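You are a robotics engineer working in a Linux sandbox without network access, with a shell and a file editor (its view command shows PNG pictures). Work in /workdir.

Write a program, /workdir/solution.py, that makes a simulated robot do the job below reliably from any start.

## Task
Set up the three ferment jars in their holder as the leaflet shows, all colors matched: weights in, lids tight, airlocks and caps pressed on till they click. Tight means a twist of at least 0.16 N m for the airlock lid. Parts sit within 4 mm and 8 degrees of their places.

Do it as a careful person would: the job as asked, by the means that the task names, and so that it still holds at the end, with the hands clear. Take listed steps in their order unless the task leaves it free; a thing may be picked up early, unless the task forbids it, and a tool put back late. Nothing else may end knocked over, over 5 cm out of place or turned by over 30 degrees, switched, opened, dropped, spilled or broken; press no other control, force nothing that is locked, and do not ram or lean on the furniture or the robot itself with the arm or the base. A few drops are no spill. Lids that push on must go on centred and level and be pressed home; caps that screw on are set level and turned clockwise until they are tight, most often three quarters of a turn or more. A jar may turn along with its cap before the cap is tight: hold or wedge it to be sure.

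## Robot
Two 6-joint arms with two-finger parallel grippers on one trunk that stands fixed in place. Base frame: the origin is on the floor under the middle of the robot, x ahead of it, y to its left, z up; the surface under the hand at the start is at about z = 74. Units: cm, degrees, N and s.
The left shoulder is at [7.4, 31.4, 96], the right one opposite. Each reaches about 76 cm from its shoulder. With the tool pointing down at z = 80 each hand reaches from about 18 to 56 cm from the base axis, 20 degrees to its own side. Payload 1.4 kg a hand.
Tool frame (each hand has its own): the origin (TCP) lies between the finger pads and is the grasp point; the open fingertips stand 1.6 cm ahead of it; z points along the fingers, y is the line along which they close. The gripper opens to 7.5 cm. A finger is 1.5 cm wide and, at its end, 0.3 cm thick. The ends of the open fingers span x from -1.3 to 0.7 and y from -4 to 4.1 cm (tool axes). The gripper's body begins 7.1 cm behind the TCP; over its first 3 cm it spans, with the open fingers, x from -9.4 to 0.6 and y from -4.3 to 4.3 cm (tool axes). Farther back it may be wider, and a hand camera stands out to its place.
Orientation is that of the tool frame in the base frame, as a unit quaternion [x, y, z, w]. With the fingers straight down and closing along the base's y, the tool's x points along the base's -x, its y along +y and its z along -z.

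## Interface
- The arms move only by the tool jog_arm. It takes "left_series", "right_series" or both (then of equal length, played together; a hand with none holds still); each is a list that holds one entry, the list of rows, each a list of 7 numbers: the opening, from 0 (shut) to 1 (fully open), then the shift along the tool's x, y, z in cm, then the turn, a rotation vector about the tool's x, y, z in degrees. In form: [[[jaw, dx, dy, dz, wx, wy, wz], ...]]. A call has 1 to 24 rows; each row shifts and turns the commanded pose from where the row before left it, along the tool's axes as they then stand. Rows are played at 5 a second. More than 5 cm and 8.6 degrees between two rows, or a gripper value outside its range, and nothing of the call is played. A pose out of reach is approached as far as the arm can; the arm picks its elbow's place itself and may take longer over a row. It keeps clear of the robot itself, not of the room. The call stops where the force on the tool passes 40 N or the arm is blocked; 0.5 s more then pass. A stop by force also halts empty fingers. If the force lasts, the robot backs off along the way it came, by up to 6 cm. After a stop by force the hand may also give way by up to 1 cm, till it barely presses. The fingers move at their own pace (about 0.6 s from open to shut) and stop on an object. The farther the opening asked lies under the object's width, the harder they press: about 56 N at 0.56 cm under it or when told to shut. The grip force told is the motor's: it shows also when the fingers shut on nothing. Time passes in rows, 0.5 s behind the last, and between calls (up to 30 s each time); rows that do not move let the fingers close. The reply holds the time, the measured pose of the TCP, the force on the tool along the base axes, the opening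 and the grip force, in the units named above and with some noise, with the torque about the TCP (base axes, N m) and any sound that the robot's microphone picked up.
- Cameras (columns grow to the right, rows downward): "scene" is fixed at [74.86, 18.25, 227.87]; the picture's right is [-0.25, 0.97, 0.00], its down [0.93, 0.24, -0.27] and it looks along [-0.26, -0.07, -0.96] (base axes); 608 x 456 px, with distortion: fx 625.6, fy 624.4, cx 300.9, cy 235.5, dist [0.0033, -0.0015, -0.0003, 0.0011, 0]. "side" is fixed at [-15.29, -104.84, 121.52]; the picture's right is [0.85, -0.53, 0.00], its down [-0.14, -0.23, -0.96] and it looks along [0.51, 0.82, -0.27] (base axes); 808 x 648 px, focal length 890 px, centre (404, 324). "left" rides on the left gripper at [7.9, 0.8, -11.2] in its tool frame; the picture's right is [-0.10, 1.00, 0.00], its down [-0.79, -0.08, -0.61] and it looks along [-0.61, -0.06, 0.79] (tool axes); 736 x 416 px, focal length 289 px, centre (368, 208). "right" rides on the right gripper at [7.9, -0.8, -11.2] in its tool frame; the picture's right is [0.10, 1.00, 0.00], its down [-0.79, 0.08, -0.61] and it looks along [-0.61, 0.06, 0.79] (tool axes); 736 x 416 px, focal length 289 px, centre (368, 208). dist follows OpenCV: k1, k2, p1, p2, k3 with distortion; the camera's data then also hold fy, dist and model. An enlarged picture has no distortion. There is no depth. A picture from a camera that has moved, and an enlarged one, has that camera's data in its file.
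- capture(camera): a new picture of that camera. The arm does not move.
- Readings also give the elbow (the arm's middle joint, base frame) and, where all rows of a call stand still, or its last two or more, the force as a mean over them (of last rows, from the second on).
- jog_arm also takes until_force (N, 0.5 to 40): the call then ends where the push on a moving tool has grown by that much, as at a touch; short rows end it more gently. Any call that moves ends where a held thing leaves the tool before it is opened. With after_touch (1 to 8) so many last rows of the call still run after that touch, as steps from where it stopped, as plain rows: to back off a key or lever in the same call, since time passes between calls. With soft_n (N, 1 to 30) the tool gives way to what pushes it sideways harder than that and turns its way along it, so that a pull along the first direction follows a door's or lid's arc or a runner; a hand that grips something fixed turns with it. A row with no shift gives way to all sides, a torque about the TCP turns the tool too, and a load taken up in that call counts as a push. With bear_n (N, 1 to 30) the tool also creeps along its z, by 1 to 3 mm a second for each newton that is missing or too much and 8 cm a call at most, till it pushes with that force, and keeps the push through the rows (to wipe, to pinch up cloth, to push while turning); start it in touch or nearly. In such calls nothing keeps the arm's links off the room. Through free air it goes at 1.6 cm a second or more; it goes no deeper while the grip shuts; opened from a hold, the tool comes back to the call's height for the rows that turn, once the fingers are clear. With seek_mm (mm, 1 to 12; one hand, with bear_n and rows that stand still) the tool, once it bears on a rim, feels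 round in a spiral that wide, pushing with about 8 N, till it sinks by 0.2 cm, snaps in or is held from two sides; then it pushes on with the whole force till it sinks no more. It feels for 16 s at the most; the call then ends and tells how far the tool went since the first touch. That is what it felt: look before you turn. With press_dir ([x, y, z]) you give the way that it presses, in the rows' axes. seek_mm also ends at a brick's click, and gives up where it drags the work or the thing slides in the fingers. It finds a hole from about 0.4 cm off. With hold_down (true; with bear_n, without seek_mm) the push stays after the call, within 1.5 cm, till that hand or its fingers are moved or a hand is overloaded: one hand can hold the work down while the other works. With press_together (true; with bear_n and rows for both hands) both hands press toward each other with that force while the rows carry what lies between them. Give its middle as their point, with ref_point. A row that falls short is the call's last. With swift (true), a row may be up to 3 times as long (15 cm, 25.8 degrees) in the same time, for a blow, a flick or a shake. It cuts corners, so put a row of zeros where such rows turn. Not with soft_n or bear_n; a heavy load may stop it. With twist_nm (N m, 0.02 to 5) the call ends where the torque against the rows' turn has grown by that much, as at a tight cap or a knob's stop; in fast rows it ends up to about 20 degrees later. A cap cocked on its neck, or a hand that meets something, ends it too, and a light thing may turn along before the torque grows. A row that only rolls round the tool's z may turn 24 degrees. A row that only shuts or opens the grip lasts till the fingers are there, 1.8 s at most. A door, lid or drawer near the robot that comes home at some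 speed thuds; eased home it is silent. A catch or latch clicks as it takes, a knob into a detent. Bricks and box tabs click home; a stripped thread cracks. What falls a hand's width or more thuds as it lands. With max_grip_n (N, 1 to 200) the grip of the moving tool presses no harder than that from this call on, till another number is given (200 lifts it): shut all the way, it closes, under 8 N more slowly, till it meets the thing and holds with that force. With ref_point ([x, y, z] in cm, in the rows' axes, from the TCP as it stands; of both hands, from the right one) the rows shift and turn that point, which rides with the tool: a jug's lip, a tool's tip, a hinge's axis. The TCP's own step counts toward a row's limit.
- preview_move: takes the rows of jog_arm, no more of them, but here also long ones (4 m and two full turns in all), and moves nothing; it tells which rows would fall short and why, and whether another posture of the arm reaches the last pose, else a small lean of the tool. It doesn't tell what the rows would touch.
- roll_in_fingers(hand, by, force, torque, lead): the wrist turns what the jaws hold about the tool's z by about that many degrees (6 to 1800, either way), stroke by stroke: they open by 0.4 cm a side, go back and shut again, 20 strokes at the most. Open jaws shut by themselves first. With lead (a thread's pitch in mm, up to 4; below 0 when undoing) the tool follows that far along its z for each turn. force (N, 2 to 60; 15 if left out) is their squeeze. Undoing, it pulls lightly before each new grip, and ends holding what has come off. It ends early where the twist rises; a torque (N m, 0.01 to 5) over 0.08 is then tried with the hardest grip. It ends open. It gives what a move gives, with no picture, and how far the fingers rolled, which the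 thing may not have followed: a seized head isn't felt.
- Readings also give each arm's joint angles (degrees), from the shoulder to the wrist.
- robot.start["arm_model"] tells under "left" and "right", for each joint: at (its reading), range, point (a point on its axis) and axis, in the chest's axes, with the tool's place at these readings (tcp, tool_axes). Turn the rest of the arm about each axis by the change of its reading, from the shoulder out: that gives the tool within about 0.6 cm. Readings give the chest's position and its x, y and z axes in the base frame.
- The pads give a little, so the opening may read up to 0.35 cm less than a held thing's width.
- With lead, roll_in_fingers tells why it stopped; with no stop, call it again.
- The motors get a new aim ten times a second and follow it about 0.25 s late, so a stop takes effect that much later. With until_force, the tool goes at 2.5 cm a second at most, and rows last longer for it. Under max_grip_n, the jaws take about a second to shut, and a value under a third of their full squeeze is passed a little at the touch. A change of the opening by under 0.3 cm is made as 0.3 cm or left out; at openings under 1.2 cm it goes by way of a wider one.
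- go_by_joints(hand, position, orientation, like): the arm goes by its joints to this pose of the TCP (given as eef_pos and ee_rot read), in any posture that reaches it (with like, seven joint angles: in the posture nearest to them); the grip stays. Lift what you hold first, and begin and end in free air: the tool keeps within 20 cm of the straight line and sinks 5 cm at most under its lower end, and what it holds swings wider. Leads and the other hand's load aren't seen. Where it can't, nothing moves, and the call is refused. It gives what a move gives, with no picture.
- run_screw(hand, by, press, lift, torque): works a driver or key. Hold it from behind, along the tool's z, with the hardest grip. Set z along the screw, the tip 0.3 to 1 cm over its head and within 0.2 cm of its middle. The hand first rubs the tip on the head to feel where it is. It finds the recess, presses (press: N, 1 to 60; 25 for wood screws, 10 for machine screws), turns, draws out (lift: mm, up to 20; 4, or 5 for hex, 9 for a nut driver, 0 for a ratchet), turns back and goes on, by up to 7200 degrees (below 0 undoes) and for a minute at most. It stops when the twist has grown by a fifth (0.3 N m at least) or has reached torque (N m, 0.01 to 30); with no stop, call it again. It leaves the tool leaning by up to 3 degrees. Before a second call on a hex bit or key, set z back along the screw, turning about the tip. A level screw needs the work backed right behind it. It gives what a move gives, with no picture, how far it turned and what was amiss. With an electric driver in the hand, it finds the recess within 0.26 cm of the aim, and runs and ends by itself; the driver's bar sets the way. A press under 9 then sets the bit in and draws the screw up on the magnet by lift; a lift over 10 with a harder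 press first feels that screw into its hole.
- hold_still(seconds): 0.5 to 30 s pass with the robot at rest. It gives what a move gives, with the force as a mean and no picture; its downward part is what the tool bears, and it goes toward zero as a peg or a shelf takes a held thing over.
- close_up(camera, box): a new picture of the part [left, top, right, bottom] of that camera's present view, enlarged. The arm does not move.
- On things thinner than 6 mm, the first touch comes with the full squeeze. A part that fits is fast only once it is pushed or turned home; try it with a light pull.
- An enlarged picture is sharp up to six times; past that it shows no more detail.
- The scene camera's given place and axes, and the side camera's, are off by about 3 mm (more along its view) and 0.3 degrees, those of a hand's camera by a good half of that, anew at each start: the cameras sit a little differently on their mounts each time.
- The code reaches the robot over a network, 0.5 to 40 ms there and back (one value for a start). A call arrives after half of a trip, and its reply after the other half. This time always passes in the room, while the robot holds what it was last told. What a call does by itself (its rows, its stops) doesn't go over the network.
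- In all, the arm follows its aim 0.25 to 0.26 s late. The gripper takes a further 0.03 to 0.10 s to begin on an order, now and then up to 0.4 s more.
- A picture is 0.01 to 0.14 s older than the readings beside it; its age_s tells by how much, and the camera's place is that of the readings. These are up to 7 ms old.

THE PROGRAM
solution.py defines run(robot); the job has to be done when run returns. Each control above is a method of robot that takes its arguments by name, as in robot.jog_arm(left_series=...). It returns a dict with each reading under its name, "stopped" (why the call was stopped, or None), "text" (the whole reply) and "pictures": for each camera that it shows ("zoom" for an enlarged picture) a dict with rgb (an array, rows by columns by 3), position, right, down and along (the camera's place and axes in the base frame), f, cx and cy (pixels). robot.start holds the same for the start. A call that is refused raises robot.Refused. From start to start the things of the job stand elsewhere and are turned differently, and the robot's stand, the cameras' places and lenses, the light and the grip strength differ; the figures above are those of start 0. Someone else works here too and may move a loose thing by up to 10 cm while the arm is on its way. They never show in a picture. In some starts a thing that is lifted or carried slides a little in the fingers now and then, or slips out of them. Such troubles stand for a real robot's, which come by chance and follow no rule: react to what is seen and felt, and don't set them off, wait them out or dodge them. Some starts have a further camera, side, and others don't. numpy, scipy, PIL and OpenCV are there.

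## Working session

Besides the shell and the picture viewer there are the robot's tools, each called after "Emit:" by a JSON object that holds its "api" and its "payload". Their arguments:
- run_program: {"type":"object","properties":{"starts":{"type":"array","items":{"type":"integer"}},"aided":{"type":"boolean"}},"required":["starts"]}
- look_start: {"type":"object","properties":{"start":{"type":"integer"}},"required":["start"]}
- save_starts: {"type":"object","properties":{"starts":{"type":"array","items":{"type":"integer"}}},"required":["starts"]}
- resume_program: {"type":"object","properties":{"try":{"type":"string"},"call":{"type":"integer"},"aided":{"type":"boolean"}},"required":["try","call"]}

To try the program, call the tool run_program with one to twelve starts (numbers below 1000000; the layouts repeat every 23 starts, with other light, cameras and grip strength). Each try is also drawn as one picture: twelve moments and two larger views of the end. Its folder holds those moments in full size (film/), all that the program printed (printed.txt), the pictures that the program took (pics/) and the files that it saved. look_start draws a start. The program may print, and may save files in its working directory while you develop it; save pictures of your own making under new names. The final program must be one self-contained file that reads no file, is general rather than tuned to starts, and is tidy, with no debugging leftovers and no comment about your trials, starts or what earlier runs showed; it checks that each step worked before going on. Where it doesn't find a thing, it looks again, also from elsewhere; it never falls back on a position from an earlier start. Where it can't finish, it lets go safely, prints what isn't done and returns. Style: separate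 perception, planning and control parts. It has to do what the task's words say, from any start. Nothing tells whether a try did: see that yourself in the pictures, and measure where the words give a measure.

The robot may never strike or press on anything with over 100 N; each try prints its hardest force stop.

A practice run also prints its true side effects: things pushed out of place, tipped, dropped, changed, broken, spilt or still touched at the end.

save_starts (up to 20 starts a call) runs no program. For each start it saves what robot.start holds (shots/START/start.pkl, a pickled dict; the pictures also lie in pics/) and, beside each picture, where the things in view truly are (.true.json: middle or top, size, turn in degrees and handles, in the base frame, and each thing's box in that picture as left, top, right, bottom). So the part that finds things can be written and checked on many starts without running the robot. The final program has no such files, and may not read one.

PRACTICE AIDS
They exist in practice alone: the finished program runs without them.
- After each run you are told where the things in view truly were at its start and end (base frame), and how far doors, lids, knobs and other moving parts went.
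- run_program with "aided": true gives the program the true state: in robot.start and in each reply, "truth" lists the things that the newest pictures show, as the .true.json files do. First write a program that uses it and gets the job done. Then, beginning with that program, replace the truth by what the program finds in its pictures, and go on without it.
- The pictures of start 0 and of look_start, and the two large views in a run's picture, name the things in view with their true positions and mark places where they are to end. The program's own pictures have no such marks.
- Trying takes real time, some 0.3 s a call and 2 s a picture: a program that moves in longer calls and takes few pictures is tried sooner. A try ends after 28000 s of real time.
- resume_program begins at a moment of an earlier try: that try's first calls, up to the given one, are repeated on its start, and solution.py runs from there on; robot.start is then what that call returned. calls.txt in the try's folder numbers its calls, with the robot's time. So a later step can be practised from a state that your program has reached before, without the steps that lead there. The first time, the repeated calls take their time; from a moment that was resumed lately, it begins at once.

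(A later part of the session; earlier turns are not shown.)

Emit:
{"api": "run_program", "payload": {"starts": [160,161,162,163,164,165,166,167,168,169,170,171], "aided": true}}

```text
start 160: the program ran to its end; ended at 1117 s after 792 calls; force stops 0; side effects: none; picture: runs/027_start160/film.png
truly, at the start (base frame, cm): jar holder middle [43.5, 7.4, 74.9], turned -179.0 degrees; cabbage ferment jar middle [56.2, 37.7, 80.2], turned -96.0 degrees; pickling weight middle [45.0, 51.0, 76.2], turned 161.0 degrees; beet ferment jar middle [55.2, 28.8, 80.2], turned -96.0 degrees; pickling weight middle [45.9, 43.7, 76.2], turned -1.0 degrees; carrot ferment jar middle [59.8, 46.9, 80.2], turned 130.0 degrees; pickling weight middle [42.7, 34.8, 76.2], turned 72.0 degrees; airlock lid middle [47.8, -29.6, 76.1], turned 92.0 degrees; airlock middle [55.3, -11.4, 78.7], turned 92.0 degrees; airlock cap middle [39.5, -20.8, 75.5], turned 92.0 degrees; airlock lid middle [48.5, -11.1, 76.1], turned -118.0 degrees; airlock middle [55.5, -20.4, 78.7], turned 92.0 degrees; airlock cap middle [39.8, -29.8, 75.5], turned 92.0 degrees; airlock lid middle [47.5, -20.6, 76.1], turned 92.0 degrees; airlock middle [55.0, -25.1, 76.4], turned 74.0 degrees; airlock cap middle [39.3, -11.8, 75.5], turned 92.0 degrees
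truly, at the end (base frame, cm): jar holder middle [43.6, 7.5, 74.9], turned -179.0 degrees; cabbage ferment jar middle [53.3, 6.4, 79.8], turned -90.0 degrees; pickling weight middle [53.2, 6.4, 83.4], turned 132.0 degrees; beet ferment jar middle [43.6, 6.3, 79.8], turned -91.0 degrees; pickling weight middle [43.7, 6.3, 83.4], turned -44.0 degrees; carrot ferment jar middle [34.1, 6.2, 79.8], turned -1.0 degrees; pickling weight middle [34.1, 6.2, 83.4], turned -58.0 degrees; airlock lid middle [53.3, 6.4, 85.2], turned -91.0 degrees; airlock middle [53.3, 6.4, 88.8], turned 121.0 degrees; airlock cap middle [53.3, 6.4, 92.1], turned 113.0 degrees; airlock lid middle [43.6, 6.3, 85.2], turned 100.0 degrees; airlock middle [43.6, 6.3, 88.8], turned 131.0 degrees; airlock cap middle [43.6, 6.3, 92.1], turned -148.0 degrees; airlock lid middle [34.1, 6.2, 85.2], turned -109.0 degrees; airlock middle [34.1, 6.2, 88.8], turned -126.0 degrees; airlock cap middle [34.1, 6.2, 92.1], turned 102.0 degrees
All three jars are set up.

start 161: the program ran to its end; ended at 1153 s after 782 calls; force stops 0; side effects: none; picture: runs/027_start161/film.png
truly, at the start (base frame, cm): jar holder middle [42.8, 14.9, 74.9], turned 30.0 degrees; cabbage ferment jar middle [56.2, 45.2, 80.2], turned -157.0 degrees; pickling weight middle [46.1, 58.3, 76.0], turned -155.0 degrees; beet ferment jar middle [54.5, 35.5, 80.2], turned -90.0 degrees; pickling weight middle [41.3, 48.4, 76.2], turned 179.0 degrees; carrot ferment jar middle [54.5, 53.5, 80.2], turned -90.0 degrees; pickling weight middle [47.0, 35.2, 76.2], turned 109.0 degrees; airlock lid middle [49.0, -25.5, 76.1], turned 90.0 degrees; airlock middle [67.2, -11.1, 75.6], turned 177.0 degrees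; airlock cap middle [39.0, -13.8, 75.5], turned 175.0 degrees; airlock lid middle [48.2, -5.2, 76.1], turned 9.0 degrees; airlock middle [41.3, -21.5, 76.4], turned 164.0 degrees; airlock cap middle [42.5, -27.5, 75.5], turned -3.0 degrees; airlock lid middle [49.0, -16.5, 76.1], turned 90.0 degrees; airlock middle [57.0, -25.5, 78.7], turned 90.0 degrees; airlock cap middle [39.3, -5.4, 75.5], turned 1.0 degrees
truly, at the end (base frame, cm): jar holder middle [42.8, 15.0, 74.9], turned 30.0 degrees; cabbage ferment jar middle [33.9, 11.2, 79.8], turned 118.0 degrees; pickling weight middle [50.5, 20.7, 83.4], turned 136.0 degrees; beet ferment jar middle [42.2, 16.0, 79.8], turned -62.0 degrees; pickling weight middle [34.0, 11.2, 83.4], turned -154.0 degrees; carrot ferment jar middle [50.6, 20.8, 79.8], turned -150.0 degrees; pickling weight middle [42.4, 16.0, 83.4], turned 134.0 degrees; airlock lid middle [33.9, 11.2, 85.2], turned 44.0 degrees; airlock middle [33.9, 11.2, 88.8], turned 17.0 degrees; airlock cap middle [33.9, 11.2, 92.1], turned -156.0 degrees; airlock lid middle [42.2, 16.0, 85.2], turned -133.0 degrees; airlock middle [42.2, 16.0, 88.8], turned 171.0 degrees; airlock cap middle [42.2, 16.0, 92.1], turned -26.0 degrees; airlock lid middle [50.6, 20.8, 85.2], turned -38.0 degrees; airlock middle [50.6, 20.8, 88.8], turned 108.0 degrees; airlock cap middle [50.6, 20.8, 92.1], turned -28.0 degrees
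All three jars are set up.

start 162: the program ran to its end; ended at 1326 s after 905 calls; force stops 0; side effects: none; picture: runs/027_start162/film.png
truly, at the start (base frame, cm): jar holder middle [46.8, 15.6, 74.9], turned -35.0 degrees; cabbage ferment jar middle [59.3, 49.0, 80.2], turned -7.0 degrees; pickling weight middle [46.1, 55.8, 76.2], turned 81.0 degrees; beet ferment jar middle [60.9, 38.4, 80.2], turned -27.0 degrees; pickling weight middle [45.2, 45.9, 76.2], turned -1.0 degrees; carrot ferment jar middle [56.7, 59.2, 80.0], turned -34.0 degrees; pickling weight middle [51.9, 38.2, 76.2], turned 90.0 degrees; airlock lid middle [53.5, -27.9, 76.1], turned 156.0 degrees; airlock middle [63.5, -3.9, 76.4], turned 97.0 degrees; airlock cap middle [46.0, -16.5, 75.5], turned 90.0 degrees; airlock lid middle [53.9, -6.2, 76.1], turned 135.0 degrees; airlock middle [62.0, -16.5, 78.7], turned 90.0 degrees; airlock cap middle [46.0, -25.5, 75.5], turned 90.0 degrees; airlock lid middle [54.0, -16.5, 76.1], turned 90.0 degrees; airlock middle [61.2, -21.6, 76.4], turned 87.0 degrees; airlock cap middle [46.0, -7.5, 75.5], turned 90.0 degrees
truly, at the end (base frame, cm): jar holder middle [46.9, 16.2, 74.9], turned -33.0 degrees; cabbage ferment jar middle [39.5, 22.4, 79.8], turned 55.0 degrees; pickling weight middle [47.6, 17.1, 83.4], turned 44.0 degrees; beet ferment jar middle [47.6, 17.1, 79.8], turned -33.0 degrees; pickling weight middle [39.6, 22.3, 83.4], turned -38.0 degrees; carrot ferment jar middle [55.6, 12.0, 79.8], turned -124.0 degrees; pickling weight middle [55.6, 11.9, 83.4], turned 54.0 degrees; airlock lid middle [39.5, 22.4, 85.2], turned -3.0 degrees; airlock middle [39.5, 22.4, 88.8], turned 66.0 degrees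; airlock cap middle [39.5, 22.4, 92.1], turned 166.0 degrees; airlock lid middle [47.6, 17.1, 85.2], turned -62.0 degrees; airlock middle [47.6, 17.1, 88.8], turned 137.0 degrees; airlock cap middle [47.6, 17.1, 92.1], turned -171.0 degrees; airlock lid middle [55.6, 12.0, 85.2], turned -66.0 degrees; airlock middle [55.6, 12.0, 88.8], turned 172.0 degrees; airlock cap middle [55.6, 12.0, 92.1], turned 157.0 degrees
green airlock: the fingers stay 1.2 cm from their place on the green airlock
green airlock: the fingers closed to 0.0 cm on the green airlock
green airlock: the green airlock is not where it was
All three jars are set up.

start 163: the program ran to its end; ended at 1238 s after 913 calls; force stops 0; side effects: none; picture: runs/027_start163/film.png
truly, at the start (base frame, cm): jar holder middle [51.2, 5.8, 74.9], turned 14.0 degrees; cabbage ferment jar middle [66.7, 28.9, 79.8], turned -6.0 degrees; pickling weight middle [48.5, 38.5, 76.2], turned 90.0 degrees; beet ferment jar middle [59.5, 20.5, 80.2], turned -90.0 degrees; pickling weight middle [50.2, 30.0, 76.2], turned 165.0 degrees; carrot ferment jar middle [58.4, 41.8, 80.2], turned -110.0 degrees; pickling weight middle [51.7, 23.2, 76.2], turned -121.0 degrees; airlock lid middle [54.0, -40.5, 76.1], turned 90.0 degrees; airlock middle [61.9, -15.8, 75.8], turned 143.0 degrees; airlock cap middle [44.8, -30.5, 75.5], turned 110.0 degrees; airlock lid middle [54.0, -22.5, 76.1], turned 90.0 degrees; airlock middle [70.1, -27.7, 75.6], turned -176.0 degrees; airlock cap middle [45.8, -37.6, 75.5], turned -23.0 degrees; airlock lid middle [54.0, -31.5, 76.1], turned 90.0 degrees; airlock middle [64.8, -35.0, 76.3], turned -87.0 degrees; airlock cap middle [46.0, -22.5, 75.5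], turned 90.0 degrees
truly, at the end (base frame, cm): jar holder middle [51.4, 5.9, 74.9], turned 13.0 degrees; cabbage ferment jar middle [41.8, 4.9, 79.8], turned -78.0 degrees; pickling weight middle [41.9, 5.0, 83.4], turned 102.0 degrees; beet ferment jar middle [51.2, 7.2, 79.8], turned -168.0 degrees; pickling weight middle [51.2, 7.2, 83.4], turned 138.0 degrees; carrot ferment jar middle [60.5, 9.3, 79.8], turned -169.0 degrees; pickling weight middle [60.5, 9.2, 83.4], turned -140.0 degrees; airlock lid middle [41.8, 4.9, 85.2], turned 32.0 degrees; airlock middle [41.8, 4.9, 88.8], turned -159.0 degrees; airlock cap middle [41.8, 4.9, 92.1], turned 122.0 degrees; airlock lid middle [51.2, 7.2, 85.2], turned -43.0 degrees; airlock middle [51.2, 7.2, 88.8], turned 89.0 degrees; airlock cap middle [51.2, 7.2, 92.1], turned -21.0 degrees; airlock lid middle [60.5, 9.3, 85.2], turned -89.0 degrees; airlock middle [60.5, 9.3, 88.8], turned -154.0 degrees; airlock cap middle [60.5, 9.3, 92.1], turned 103.0 degrees
All three jars are set up.

start 164: the program ran to its end; ended at 1135 s after 821 calls; force stops 0; side effects: none; picture: runs/027_start164/film.png
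truly, at the start (base frame, cm): jar holder middle [41.0, 5.4, 74.9], turned 21.0 degrees; cabbage ferment jar middle [52.0, 33.1, 80.2], turned 154.0 degrees; pickling weight middle [43.3, 46.3, 76.2], turned -150.0 degrees; beet ferment jar middle [61.2, 29.0, 79.8], turned -5.0 degrees; pickling weight middle [61.2, 21.5, 75.4], turned -14.0 degrees; carrot ferment jar middle [51.8, 45.6, 80.2], turned -69.0 degrees; pickling weight middle [44.5, 36.9, 76.2], turned 92.0 degrees; airlock lid middle [49.0, -35.5, 76.1], turned 90.0 degrees; airlock middle [57.0, -17.5, 78.7], turned 90.0 degrees; airlock cap middle [40.1, -25.8, 75.5], turned 28.0 degrees; airlock lid middle [49.0, -17.5, 76.1], turned 90.0 degrees; airlock middle [57.0, -26.5, 78.7], turned 90.0 degrees; airlock cap middle [41.0, -35.5, 75.5], turned 90.0 degrees; airlock lid middle [49.0, -26.5, 76.1], turned 90.0 degrees; airlock middle [57.0, -35.5, 78.7], turned 90.0 degrees; airlock cap middle [42.0, -12.6, 75.2], turned 103.0 degrees
truly, at the end (base frame, cm): jar holder middle [41.1, 5.4, 74.9], turned 21.0 degrees; cabbage ferment jar middle [31.8, 3.1, 79.8], turned 109.0 degrees; pickling weight middle [40.9, 6.5, 83.4], turned -131.0 degrees; beet ferment jar middle [40.8, 6.6, 79.8], turned 20.0 degrees; pickling weight middle [31.8, 3.1, 83.4], turned -88.0 degrees; carrot ferment jar middle [49.8, 10.0, 79.8], turned -69.0 degrees; pickling weight middle [49.7, 10.1, 83.4], turned 63.0 degrees; airlock lid middle [31.8, 3.1, 85.2], turned -64.0 degrees; airlock middle [31.8, 3.1, 88.8], turned 111.0 degrees; airlock cap middle [31.8, 3.1, 92.1], turned 129.0 degrees; airlock lid middle [40.8, 6.6, 85.2], turned -34.0 degrees; airlock middle [40.8, 6.6, 88.8], turned 123.0 degrees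; airlock cap middle [40.8, 6.6, 92.1], turned -129.0 degrees; airlock lid middle [49.8, 10.0, 85.2], turned 2.0 degrees; airlock middle [49.8, 10.0, 88.8], turned 121.0 degrees; airlock cap middle [49.8, 10.0, 92.1], turned -160.0 degrees
All three jars are set up.

start 165: the program ran to its end; ended at 1254 s after 858 calls; force stops 0; side effects: none; picture: runs/027_start165/film.png
truly, at the start (base frame, cm): jar holder middle [52.0, 12.9, 74.9], turned -4.0 degrees; cabbage ferment jar middle [56.6, 44.4, 80.2], turned -106.0 degrees; pickling weight middle [44.3, 54.0, 76.2], turned 177.0 degrees; beet ferment jar middle [59.9, 31.1, 80.2], turned 70.0 degrees; pickling weight middle [43.9, 46.1, 76.2], turned -33.0 degrees; carrot ferment jar middle [55.2, 56.4, 80.2], turned 135.0 degrees; pickling weight middle [49.4, 33.3, 76.2], turned -138.0 degrees; airlock lid middle [51.4, -26.0, 76.1], turned -11.0 degrees; airlock middle [70.9, -9.6, 75.6], turned 164.0 degrees; airlock cap middle [44.8, -15.3, 75.5], turned 4.0 degrees; airlock lid middle [54.0, -7.5, 76.1], turned 90.0 degrees; airlock middle [61.4, 4.4, 75.6], turned -58.0 degrees; airlock cap middle [43.8, -23.1, 75.5], turned 83.0 degrees; airlock lid middle [55.7, -15.9, 76.1], turned 12.0 degrees; airlock middle [57.8, -20.1, 76.4], turned 130.0 degrees; airlock cap middle [44.8, -7.6, 75.5], turned 138.0 degrees
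truly, at the end (base frame, cm): jar holder middle [51.7, 12.9, 74.9], turned -4.0 degrees; cabbage ferment jar middle [42.3, 14.7, 79.8], turned 175.0 degrees; pickling weight middle [51.7, 14.0, 83.4], turned 170.0 degrees; beet ferment jar middle [51.8, 14.0, 79.8], turned -5.0 degrees; carrot ferment jar middle [61.4, 13.5, 79.8], turned 85.0 degrees; pickling weight middle [61.4, 13.5, 83.4], turned 147.0 degrees; airlock lid middle [42.3, 14.7, 85.2], turned -148.0 degrees; airlock middle [42.3, 14.7, 88.8], turned 13.0 degrees; airlock cap middle [42.3, 14.7, 92.1], turned 1.0 degrees; airlock lid middle [51.8, 14.0, 85.2], turned -84.0 degrees; airlock middle [51.8, 14.0, 88.8], turned 80.0 degrees; airlock cap middle [51.8, 14.0, 92.1], turned 89.0 degrees; airlock lid middle [61.4, 13.5, 85.2], turned -166.0 degrees; airlock middle [61.4, 13.5, 88.8], turned 60.0 degrees; airlock cap middle [61.4, 13.5, 92.1], turned 165.0 degrees; jar board middle [52.7, 44.1, 74.4], turned -92.0 degrees
green airlock: stopped in row 8 (right hand): the held thing left the tool; the commanded pose is now the measured one
All three jars are set up.

start 166: the program ran to its end; ended at 1186 s after 848 calls; force stops 0; side effects: none; picture: runs/027_start166/film.png
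truly, at the start (base frame, cm): jar holder middle [47.0, 19.0, 74.9], turned -90.0 degrees; cabbage ferment jar middle [60.6, 51.7, 79.9], turned 176.0 degrees; pickling weight middle [45.9, 57.7, 76.2], turned -71.0 degrees; beet ferment jar middle [59.9, 38.7, 80.0], turned -123.0 degrees; pickling weight middle [46.5, 48.2, 76.2], turned -42.0 degrees; carrot ferment jar middle [56.9, 64.3, 79.9], turned 32.0 degrees; pickling weight middle [38.1, 48.7, 76.0], turned 81.0 degrees; airlock lid middle [49.0, -20.5, 76.1], turned 90.0 degrees; airlock middle [55.7, -7.2, 76.4], turned -114.0 degrees; airlock cap middle [41.0, -11.5, 75.5], turned 90.0 degrees; airlock lid middle [49.0, -2.5, 76.1], turned 90.0 degrees; airlock middle [55.2, -16.7, 76.4], turned -127.0 degrees; airlock cap middle [38.8, -18.6, 75.5], turned -56.0 degrees; airlock lid middle [49.0, -11.5, 76.1], turned 90.0 degrees; airlock middle [61.2, -32.9, 75.6], turned 92.0 degrees; airlock cap middle [39.9, 0.0, 75.5], turned 16.0 degrees
truly, at the end (base frame, cm): jar holder middle [47.0, 19.0, 74.9], turned -90.0 degrees; cabbage ferment jar middle [48.2, 28.5, 79.8], turned 180.0 degrees; pickling weight middle [48.2, 28.7, 83.4], turned -165.0 degrees; beet ferment jar middle [48.3, 19.0, 79.8], turned 178.0 degrees; pickling weight middle [48.3, 19.0, 83.4], turned -137.0 degrees; carrot ferment jar middle [48.2, 9.4, 79.8], turned -2.0 degrees; pickling weight middle [48.1, 9.4, 83.4], turned -49.0 degrees; airlock lid middle [48.2, 28.5, 85.2], turned -73.0 degrees; airlock middle [48.2, 28.5, 88.8], turned 66.0 degrees; airlock cap middle [48.2, 28.5, 92.1], turned 150.0 degrees; airlock lid middle [48.3, 19.0, 85.2], turned -113.0 degrees; airlock middle [48.3, 19.0, 88.8], turned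 158.0 degrees; airlock cap middle [48.3, 19.0, 92.1], turned -26.0 degrees; airlock lid middle [48.2, 9.4, 85.2], turned -51.0 degrees; airlock middle [48.2, 9.4, 88.8], turned 168.0 degrees; airlock cap middle [48.2, 9.4, 92.1], turned -13.0 degrees
All three jars are set up.

start 167: the program ran to its end; ended at 1484 s after 1100 calls; force stops 0; side effects: none; picture: runs/027_start167/film.png
truly, at the start (base frame, cm): jar holder middle [56.0, 12.4, 74.9], turned -156.0 degrees; cabbage ferment jar middle [66.0, 44.3, 79.9], turned -168.0 degrees; pickling weight middle [45.7, 54.4, 76.2], turned -21.0 degrees; beet ferment jar middle [59.5, 35.5, 80.2], turned -90.0 degrees; pickling weight middle [44.5, 41.9, 76.2], turned -12.0 degrees; carrot ferment jar middle [61.0, 59.3, 79.9], turned 60.0 degrees; pickling weight middle [52.4, 32.6, 76.2], turned -15.0 degrees; airlock lid middle [53.1, -25.2, 76.1], turned 87.0 degrees; airlock middle [70.9, -6.6, 75.6], turned 177.0 degrees; airlock cap middle [43.6, -16.6, 75.5], turned -75.0 degrees; airlock lid middle [57.5, -8.1, 76.1], turned -9.0 degrees; airlock middle [62.1, -19.8, 76.4], turned 93.0 degrees; airlock cap middle [44.1, -24.8, 75.5], turned -56.0 degrees; airlock lid middle [53.5, -16.3, 76.1], turned 87.0 degrees; airlock middle [61.1, -25.6, 78.7], turned 87.0 degrees; airlock cap middle [43.7, -8.9, 75.5], turned 19.0 degrees
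truly, at the end (base frame, cm): jar holder middle [55.9, 12.3, 74.9], turned -155.0 degrees; cabbage ferment jar middle [65.1, 15.1, 79.8], turned -157.0 degrees; pickling weight middle [47.8, 7.2, 83.4], turned -86.0 degrees; beet ferment jar middle [56.5, 11.1, 79.8], turned -65.0 degrees; pickling weight middle [65.2, 15.0, 83.4], turned 12.0 degrees; carrot ferment jar middle [47.7, 7.2, 79.8], turned 24.0 degrees; pickling weight middle [56.5, 11.1, 83.4], turned -34.0 degrees; airlock lid middle [65.1, 15.1, 85.2], turned -17.0 degrees; airlock middle [65.1, 15.1, 88.8], turned 70.0 degrees; airlock cap middle [65.1, 15.1, 92.1], turned -20.0 degrees; airlock lid middle [56.5, 11.1, 85.2], turned 144.0 degrees; airlock middle [56.5, 11.1, 88.8], turned 168.0 degrees; airlock cap middle [56.5, 11.1, 92.1], turned -25.0 degrees; airlock lid middle [47.7, 7.2, 85.2], turned -40.0 degrees; airlock middle [47.7, 7.2, 88.8], turned 135.0 degrees; airlock cap middle [47.7, 7.2, 92.1], turned 44.0 degrees
purple jar: stopped in row 4 (left hand): the held thing left the tool; the commanded pose is now the measured one
purple lid: the purple lid needs another grasp
purple cap: the purple cap does not go in
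All three jars are set up.

start 168: the program ran to its end; ended at 1320 s after 879 calls; force stops 0; side effects: fer cap is still touched; picture: runs/027_start168/film.png
truly, at the start (base frame, cm): jar holder middle [41.7, 5.6, 74.9], turned 19.0 degrees; cabbage ferment jar middle [55.3, 36.0, 80.2], turned -81.0 degrees; pickling weight middle [46.6, 42.0, 76.2], turned 90.0 degrees; beet ferment jar middle [59.9, 19.9, 79.8], turned -16.0 degrees; pickling weight middle [39.3, 32.8, 76.0], turned -168.0 degrees; carrot ferment jar middle [60.3, 45.6, 79.9], turned -13.0 degrees; pickling weight middle [44.0, 22.5, 76.2], turned 167.0 degrees; airlock lid middle [49.0, -35.5, 76.1], turned 90.0 degrees; airlock middle [59.4, -20.2, 76.4], turned 122.0 degrees; airlock cap middle [38.7, -23.3, 75.5], turned 131.0 degrees; airlock lid middle [52.2, -14.5, 76.1], turned 142.0 degrees; airlock middle [60.7, -29.8, 76.2], turned 38.0 degrees; airlock cap middle [39.1, -33.0, 75.5], turned 170.0 degrees; airlock lid middle [47.6, -27.3, 76.1], turned 69.0 degrees; airlock middle [57.0, -35.5, 78.7], turned 90.0 degrees; airlock cap middle [40.3, -12.3, 75.2], turned 125.0 degrees
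truly, at the end (base frame, cm): jar holder middle [41.7, 5.9, 74.9], turned 18.0 degrees; cabbage ferment jar middle [32.2, 3.9, 79.8], turned -162.0 degrees; pickling weight middle [41.4, 7.1, 83.4], turned 105.0 degrees; beet ferment jar middle [41.4, 7.0, 79.8], turned -74.0 degrees; pickling weight middle [50.4, 9.9, 83.4], turned -100.0 degrees; carrot ferment jar middle [50.4, 10.0, 79.8], turned -73.0 degrees; pickling weight middle [32.4, 4.0, 83.4], turned 87.0 degrees; airlock lid middle [32.2, 3.9, 85.2], turned -55.0 degrees; airlock middle [32.2, 3.9, 88.8], turned 28.0 degrees; airlock cap middle [38.6, -23.3, 75.5], turned 131.0 degrees; airlock lid middle [41.4, 7.0, 85.2], turned 11.0 degrees; airlock middle [41.4, 7.0, 88.8], turned 79.0 degrees; airlock cap middle [27.7, -15.7, 80.2], turned -11.0 degrees; airlock lid middle [50.4, 10.0, 85.2], turned -93.0 degrees; airlock middle [50.4, 10.0, 88.8], turned 128.0 degrees; airlock cap middle [50.4, 10.0, 92.1], turned 138.0 degrees
green airlock: the right arm was held up
green airlock: the fingers stay 2.9 cm from their place on the green airlock
green airlock: the right arm was held up
green airlock: stopped in row 5 (right hand): the arm was blocked (forearm on something outside); the commanded pose is now the measured one
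purple cap: the fingers closed to 1.3 cm on the purple cap
purple cap: the purple cap is not where it was
purple cap: there is no room to set the purple cap down
purple cap: the purple cap cannot be fitted as it is held
purple cap: the purple cap cannot be fitted as it is held
purple cap: the purple cap cannot be fitted as it is held
purple cap: the purple cap cannot be fitted as it is held
purple cap: the purple cap cannot be fitted as it is held
purple cap: the purple cap cannot be fitted as it is held
purple cap: the purple cap cannot be fitted as it is held
purple cap: the purple cap cannot be fitted as it is held
Giving up the purple cap could not be fitted
Not done: green cap, purple cap.

start 169: the program ran to its end; ended at 1497 s after 1017 calls; force stops 0; side effects: none; picture: runs/027_start169/film.png
truly, at the start (base frame, cm): jar holder middle [51.5, 3.8, 74.9], turned -166.0 degrees; cabbage ferment jar middle [54.5, 29.5, 80.2], turned -90.0 degrees; pickling weight middle [38.0, 37.4, 76.0], turned -62.0 degrees; beet ferment jar middle [61.5, 20.4, 79.8], turned -10.0 degrees; pickling weight middle [53.1, 19.8, 76.2], turned -178.0 degrees; carrot ferment jar middle [61.0, 38.6, 79.9], turned -82.0 degrees; pickling weight middle [45.3, 27.7, 76.2], turned -169.0 degrees; airlock lid middle [50.8, -40.7, 76.1], turned -99.0 degrees; airlock middle [63.1, -20.0, 75.6], turned 22.0 degrees; airlock cap middle [39.7, -31.7, 75.5], turned -172.0 degrees; airlock lid middle [48.7, -21.2, 76.1], turned 90.0 degrees; airlock middle [56.8, -33.5, 76.4], turned 101.0 degrees; airlock cap middle [41.8, -40.2, 75.5], turned 75.0 degrees; airlock lid middle [48.7, -30.2, 76.1], turned 90.0 degrees; airlock middle [61.9, -44.8, 75.6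], turned -40.0 degrees; airlock cap middle [41.5, -24.5, 75.5], turned -97.0 degrees
truly, at the end (base frame, cm): jar holder middle [51.6, 3.7, 74.9], turned -166.0 degrees; cabbage ferment jar middle [61.2, 4.8, 79.8], turned -166.0 degrees; pickling weight middle [61.2, 4.7, 83.4], turned -178.0 degrees; beet ferment jar middle [52.0, 2.5, 79.8], turned 13.0 degrees; pickling weight middle [42.6, 0.0, 83.4], turned 141.0 degrees; carrot ferment jar middle [42.6, 0.1, 79.8], turned -77.0 degrees; pickling weight middle [52.0, 2.4, 83.4], turned 131.0 degrees; airlock lid middle [61.2, 4.8, 85.2], turned 100.0 degrees; airlock middle [61.2, 4.8, 88.8], turned 93.0 degrees; airlock cap middle [61.2, 4.8, 92.1], turned -68.0 degrees; airlock lid middle [52.0, 2.5, 85.2], turned 16.0 degrees; airlock middle [52.0, 2.5, 88.8], turned 145.0 degrees; airlock cap middle [52.0, 2.5, 92.1], turned -161.0 degrees; airlock lid middle [42.6, 0.1, 85.2], turned 166.0 degrees; airlock middle [42.6, 0.1, 88.8], turned -92.0 degrees; airlock cap middle [42.6, 0.1, 92.1], turned 27.0 degrees
purple jar: stopped in row 1 (left hand): the held thing left the tool; the commanded pose is now the measured one
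purple jar: the purple jar is not where it was
orange jar: stopped in row 3 (left hand): the held thing left the tool; the commanded pose is now the measured one
orange airlock: the orange airlock has turned in the fingers
All three jars are set up.

start 170: the program ran to its end; ended at 1324 s after 919 calls; force stops 0; side effects: none; picture: runs/027_start170/film.png
truly, at the start (base frame, cm): jar holder middle [54.8, 18.0, 74.9], turned 14.0 degrees; cabbage ferment jar middle [59.5, 44.5, 80.2], turned -90.0 degrees; pickling weight middle [43.3, 49.9, 76.1], turned -14.0 degrees; beet ferment jar middle [66.8, 34.3, 79.8], turned 5.0 degrees; pickling weight middle [45.2, 42.3, 76.2], turned -6.0 degrees; carrot ferment jar middle [62.8, 55.6, 80.2], turned -27.0 degrees; pickling weight middle [44.7, 32.3, 76.2], turned -102.0 degrees; airlock lid middle [53.6, -27.2, 76.1], turned 88.0 degrees; airlock middle [62.3, -2.3, 75.6], turned -176.0 degrees; airlock cap middle [44.7, -17.6, 75.5], turned 145.0 degrees; airlock lid middle [53.4, -5.8, 76.1], turned 91.0 degrees; airlock middle [61.3, -14.3, 76.4], turned 70.0 degrees; airlock cap middle [45.6, -27.0, 75.5], turned 88.0 degrees; airlock lid middle [53.9, -18.2, 76.1], turned 88.0 degrees; airlock middle [61.6, -27.4, 78.7], turned 88.0 degrees; airlock cap middle [44.2, -7.6, 75.5], turned -54.0 degrees
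truly, at the end (base frame, cm): jar holder middle [54.9, 18.0, 74.9], turned 14.0 degrees; cabbage ferment jar middle [45.4, 16.8, 79.8], turned -77.0 degrees; pickling weight middle [54.5, 19.1, 83.4], turned -164.0 degrees; beet ferment jar middle [54.6, 19.2, 79.8], turned 13.0 degrees; pickling weight middle [64.0, 21.5, 83.4], turned 9.0 degrees; carrot ferment jar middle [63.9, 21.5, 79.8], turned -77.0 degrees; pickling weight middle [45.4, 16.8, 83.4], turned -89.0 degrees; airlock lid middle [45.4, 16.8, 85.2], turned -69.0 degrees; airlock middle [45.4, 16.8, 88.8], turned 83.0 degrees; airlock cap middle [45.4, 16.8, 92.1], turned -155.0 degrees; airlock lid middle [54.6, 19.2, 85.2], turned -69.0 degrees; airlock middle [54.6, 19.2, 88.8], turned -142.0 degrees; airlock cap middle [54.6, 19.2, 92.1], turned 50.0 degrees; airlock lid middle [63.9, 21.5, 85.2], turned -67.0 degrees; airlock middle [63.9, 21.5, 88.8], turned 114.0 degrees; airlock cap middle [63.9, 21.5, 92.1], turned -32.0 degrees
purple airlock: the fingers stay 1.1 cm from their place on the purple airlock
All three jars are set up.

start 171: the program ran to its end; ended at 1260 s after 815 calls; force stops 0; side effects: none; picture: runs/027_start171/film.png
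truly, at the start (base frame, cm): jar holder middle [41.7, 0.1, 74.9], turned 94.0 degrees; cabbage ferment jar middle [51.9, 31.4, 80.2], turned -10.0 degrees; pickling weight middle [40.5, 38.4, 76.2], turned 126.0 degrees; beet ferment jar middle [57.8, 19.3, 80.2], turned 168.0 degrees; pickling weight middle [38.8, 28.4, 76.2], turned 37.0 degrees; carrot ferment jar middle [60.5, 39.7, 80.0], turned -153.0 degrees; pickling weight middle [45.8, 19.1, 76.2], turned -9.0 degrees; airlock lid middle [45.2, -39.2, 76.1], turned 89.0 degrees; airlock middle [66.6, -25.1, 75.6], turned 174.0 degrees; airlock cap middle [39.3, -25.0, 75.5], turned -52.0 degrees; airlock lid middle [47.0, -23.7, 76.1], turned 78.0 degrees; airlock middle [65.6, -32.3, 75.6], turned 179.0 degrees; airlock cap middle [38.6, -40.2, 75.5], turned 0.0 degrees; airlock lid middle [51.7, -31.7, 76.1], turned 90.0 degrees; airlock middle [50.5, -40.4, 76.4], turned 178.0 degrees; airlock cap middle [58.8, -18.7, 75.3], turned 78.0 degrees
truly, at the end (base frame, cm): jar holder middle [41.7, 0.1, 74.9], turned 94.0 degrees; cabbage ferment jar middle [41.2, -9.5, 79.8], turned -87.0 degrees; pickling weight middle [39.8, 9.6, 83.4], turned 130.0 degrees; beet ferment jar middle [40.5, 0.0, 79.8], turned -177.0 degrees; pickling weight middle [41.3, -9.5, 83.4], turned 69.0 degrees; carrot ferment jar middle [39.8, 9.6, 79.8], turned -177.0 degrees; pickling weight middle [40.6, 0.0, 83.4], turned -7.0 degrees; airlock lid middle [41.2, -9.5, 85.2], turned 11.0 degrees; airlock middle [41.2, -9.5, 88.8], turned 69.0 degrees; airlock cap middle [41.2, -9.5, 92.1], turned -77.0 degrees; airlock lid middle [40.5, 0.0, 85.2], turned -3.0 degrees; airlock middle [40.5, 0.0, 88.8], turned 60.0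 degrees; airlock cap middle [40.5, 0.0, 92.1], turned -15.0 degrees; airlock lid middle [39.8, 9.6, 85.2], turned -38.0 degrees; airlock middle [39.8, 9.6, 88.8], turned 68.0 degrees; airlock cap middle [39.8, 9.6, 92.1], turned 119.0 degrees
weight: stopped in row 3 (left hand): the held thing left the tool; the commanded pose is now the measured one
All three jars are set up.
```

```bash
cd /workdir; grep -n "CHECKPOINT\|PRINT" runs/027_start168/dev.txt | sed -E 's/^[0-9]+://' | cut -c1-130 | tail -32; ./L 027_start168 740 880 'calibrate|follow_boards|<lambda>|line_up|view_seat' | head -80
```

```text
[19 24s] CHECKPOINT orange jar
[56 92s] CHECKPOINT purple jar
[99 141s] CHECKPOINT green jar
[135 188s] CHECKPOINT weight
[169 232s] CHECKPOINT weight
[201 275s] CHECKPOINT weight
[241 325s] CHECKPOINT orange lid
[313 455s] CHECKPOINT purple lid
[390 588s] CHECKPOINT green lid
[476 732s] CHECKPOINT orange airlock
[531 794s] CHECKPOINT purple airlock
[591 887s] CHECKPOINT green airlock
[619 929s] PRINT green airlock: the right arm was held up
[644 951s] PRINT green airlock: the fingers stay 2.9 cm from their place on the green airlock
[649 956s] PRINT green airlock: the right arm was held up
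[659 966s] PRINT green airlock: stopped in row 5 (right hand): the arm was blocked (forearm on something outside); the commanded p
[705 1032s] CHECKPOINT orange cap
[759 1116s] CHECKPOINT purple cap
[771 1134s] PRINT purple cap: the fingers closed to 1.3 cm on the purple cap
[777 1140s] PRINT purple cap: the purple cap is not where it was
[876 1314s] PRINT purple cap: there is no room to set the purple cap down
[877 1317s] PRINT purple cap: the purple cap cannot be fitted as it is held
[878 1318s] PRINT purple cap: the purple cap cannot be fitted as it is held
[879 1320s] PRINT purple cap: the purple cap cannot be fitted as it is held
[879 1320s] PRINT purple cap: the purple cap cannot be fitted as it is held
[879 1320s] PRINT purple cap: the purple cap cannot be fitted as it is held
[879 1320s] PRINT purple cap: the purple cap cannot be fitted as it is held
[879 1320s] PRINT purple cap: the purple cap cannot be fitted as it is held
[879 1320s] PRINT purple cap: the purple cap cannot be fitted as it is held
[879 1320s] PRINT Giving up the purple cap could not be fitted
[879 1320s] PRINT Not done: green cap, purple cap.
[740 1100s] ODD jog_arm {'hardest press of base, trunk or arm so far': '42 N'}
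[741 1101s] ODD jog_arm {'hardest press of base, trunk or arm so far': '42 N'}
[742 1102s] ODD jog_arm {'hardest press of base, trunk or arm so far': '42 N'}
[744 1102s] look 303 measure_held cap x2 score 0.50 len 19 surp 0.2 [-0.01 -0.01 0.02] [0.5 0.6 -0.]
[745 1104s] ODD jog_arm {'hardest press of base, trunk or arm so far': '42 N'}
[746 1104s] ODD jog_arm {'hardest press of base, trunk or arm so far': '42 N'}
[747 1105s] ODD jog_arm {'hardest press of base, trunk or arm so far': '42 N'}
[748 1106s] ODD jog_arm {'hardest press of base, trunk or arm so far': '42 N'}
[749 1107s] ODD jog_arm {'hardest press of base, trunk or arm so far': '42 N'}
[749 1107s] lower h=-0.06 lateral [0.01 0.02] F [2.5 -1.9 3.3]
[751 1107s] look 306 measure_held cap x2 score 0.52 len 18 surp 0.0 [-0.02 0.02 0.01] [0.1 -0.1 -0.]
[752 1109s] ODD jog_arm {'hardest press of base, trunk or arm so far': '42 N'}
[753 1112s] ODD jog_arm {'heard': 'snap', 'hardest press of base, trunk or arm so far': '42 N'}
[753 1112s] push 13 clicks 3 F [-3.2 1.6 0.2] w 3.78 at [49.89 9.8 93.3]
[754 1113s] ODD jog_arm {'hardest press of base, trunk or arm so far': '42 N'}
[755 1114s] ODD jog_arm {'hardest press of base, trunk or arm so far': '42 N'}
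[756 1116s] ODD jog_arm {'hardest press of base, trunk or arm so far': '42 N'}
[757 1116s] post_spotter right
[759 1116s] look 311 confirm cap x2 score 0.52 len 28 surp 0.0 [-0.02 -0.02 0.] [-0.3 0.2 0.]
[759 1116s] confirm orange cap est [-0.02 -0.02 0.] lean 0.3 TRUE [0. 0. -0.18] tilt 0/0
[759 1116s] CHECKPOINT purple cap
[759 1116s] HOLD purple cap right h1.0 t30 at [38.83 -32.93 74.81]
[760 1122s] ODD jog_arm {'hardest press of base, trunk or arm so far': '42 N'}
[761 1124s] ODD jog_arm {'hardest press of base, trunk or arm so far': '42 N'}
[763 1124s] look 314 inspect cap x1 score 0.58 len 15 surp 0.6 [0.09 -0.3 0.] [0.6 0.5 -0.]
[764 1127s] ODD jog_arm {'hardest press of base, trunk or arm so far': '42 N'}
[765 1128s] ODD jog_arm {'hardest press of base, trunk or arm so far': '42 N'}
[766 1129s] ODD jog_arm {'hardest press of base, trunk or arm so far': '42 N'}
[767 1129s] ODD jog_arm {'hardest press of base, trunk or arm so far': '42 N'}
[768 1130s] ODD jog_arm {'hardest press of base, trunk or arm so far': '42 N'}
[769 1131s] ODD jog_arm {'hardest press of base, trunk or arm so far': '42 N'}
[770 1131s] look 315 inspect cap x1 score 0.32 len 13 surp 4.5 [0.43 0.28 0.37] [-2.9 1.2 0.]
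[770 1131s] look 316 inspect cap x1 score 0.32 len 14 surp 2.7 [0.4 0.22 0.65] [0.7 -0.8 0.]
[770 1131s] centre_fingers purple cap shift [0. 0. 0.] miss [-0.19 0.21 -0.03] turn 0.3 q [-12. 28. 123. 26. 61. -85.]
[771 1134s] ODD jog_arm {'hardest press of base, trunk or arm so far': '42 N'}
[771 1134s] PRINT purple cap: the fingers closed to 1.3 cm on the purple cap
[772 1135s] ODD jog_arm {'hardest press of base, trunk or arm so far': '42 N'}
[773 1136s] ODD jog_arm {'hardest press of base, trunk or arm so far': '42 N'}
[774 1138s] ODD jog_arm {'hardest press of base, trunk or arm so far': '42 N'}
[774 1138s] HOLD purple cap right h1.0 t35 at [38.91 -33.22 74.81]
[775 1140s] ODD jog_arm {'hardest press of base, trunk or arm so far': '42 N'}
[777 1140s] look 319 inspect cap x1 score 0.22 len 14 surp 4.4 [0.45 0.49 0.32] [-0.2 0.4 0.]
[777 1140s] look 320 inspect cap x1 score 0.25 len 15 surp 2.5 [0.63 0.71 0.3] [1.9 -1.7 -0.]
[777 1140s] PRINT purple cap: the purple cap is not where it was
[777 1140s] SURVEY missing ['purple cap']
[778 1146s] ODD jog_arm {'hardest press of base, trunk or arm so far': '42 N'}
[782 1148s] ODD jog_arm {'hardest press of base, trunk or arm so far': '42 N'}
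[784 1150s] ODD jog_arm {'hardest press of base, trunk or arm so far': '42 N'}
[786 1152s] ODD jog_arm {'hardest press of base, trunk or arm so far': '42 N'}
[788 1156s] ODD jog_arm {'hardest press of base, trunk or arm so far': '42 N'}
[789 1159s] ODD jog_arm {'hardest press of base, trunk or arm so far': '42 N'}
[791 1161s] ODD jog_arm {'hardest press of base, trunk or arm so far': '42 N'}
[793 1162s] ODD jog_arm {'hardest press of base, trunk or arm so far': '42 N'}
[795 1166s] ODD jog_arm {'hardest press of base, trunk or arm so far': '42 N'}
[795 1166s] SURVEY missing ['purple cap']
[799 1177s] ODD jog_arm {'hardest press of base, trunk or arm so far': '42 N'}
[801 1180s] ODD jog_arm {'hardest press of base, trunk or arm so far': '42 N'}
[803 1182s] ODD jog_arm {'hardest press of base, trunk or arm so far': '42 N'}
[805 1184s] ODD jog_arm {'hardest press of base, trunk or arm so far': '42 N'}
[807 1188s] ODD jog_arm {'hardest press of base, trunk or arm so far': '42 N'}
[808 1190s] ODD jog_arm {'hardest press of base, trunk or arm so far': '42 N'}
[810 1192s] ODD jog_arm {'hardest press of base, trunk or arm so far': '42 N'}
[812 1194s] ODD jog_arm {'hardest press of base, trunk or arm so far': '42 N'}
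[814 1197s] ODD jog_arm {'hardest press of base, trunk or arm so far': '42 N'}
[816 1200s] ODD jog_arm {'hardest press of base, trunk or arm so far': '42 N'}
[818 1217s] ODD jog_arm {'hardest press of base, trunk or arm so far': '42 N'}
[821 1223s] ODD jog_arm {'hardest press of base, trunk or arm so far': '42 N'}
[822 1224s] ODD jog_arm {'hardest press of base, trunk or arm so far': '42 N'}
[824 1224s] EXAMINED purple cap ['scene', 'right', 'left'] before est-true [-0.07 0.04 -0.11] tilt 89/90 after est-true [-0.13 -0.06 0.01] tilt 90/90
[824 1224s] HOLD purple cap right h0.6 t-60 at [39.18 -32.33 76.71]
[825 1240s] ODD jog_arm {'hardest press of base, trunk or arm so far': '42 N'}
[826 1240s] ODD jog_arm {'hardest press of base, trunk or arm so far': '42 N'}
[827 1244s] ODD jog_arm {'hardest press of base, trunk or arm so far': '42 N'}
[829 1244s] look 408 inspect cap x1 score 0.70 len 17 surp 0.3 [0.08 0.02 -0.09] [-0.5 -1. -0.3]
[830 1246s] ODD jog_arm {'hardest press of base, trunk or arm so far': '42 N'}
[831 1247s] ODD jog_arm {'hardest press of base, trunk or arm so far': '42 N'}
[832 1248s] ODD jog_arm {'hardest press of base, trunk or arm so far': '42 N'}
[833 1249s] ODD jog_arm {'hardest press of base, trunk or arm so far': '42 N'}
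[834 1249s] look 409 inspect cap x1 score 0.64 len 17 surp 0.1 [-0.03 0.06 0.04] [-0.2 -0.5 1.]
[834 1249s] centre_fingers purple cap shift [-0.03 0.06 0.04] miss [0. -0.14 -0.16] turn 0.3 q [11. 26. 130. 7. 123. 22.]
```

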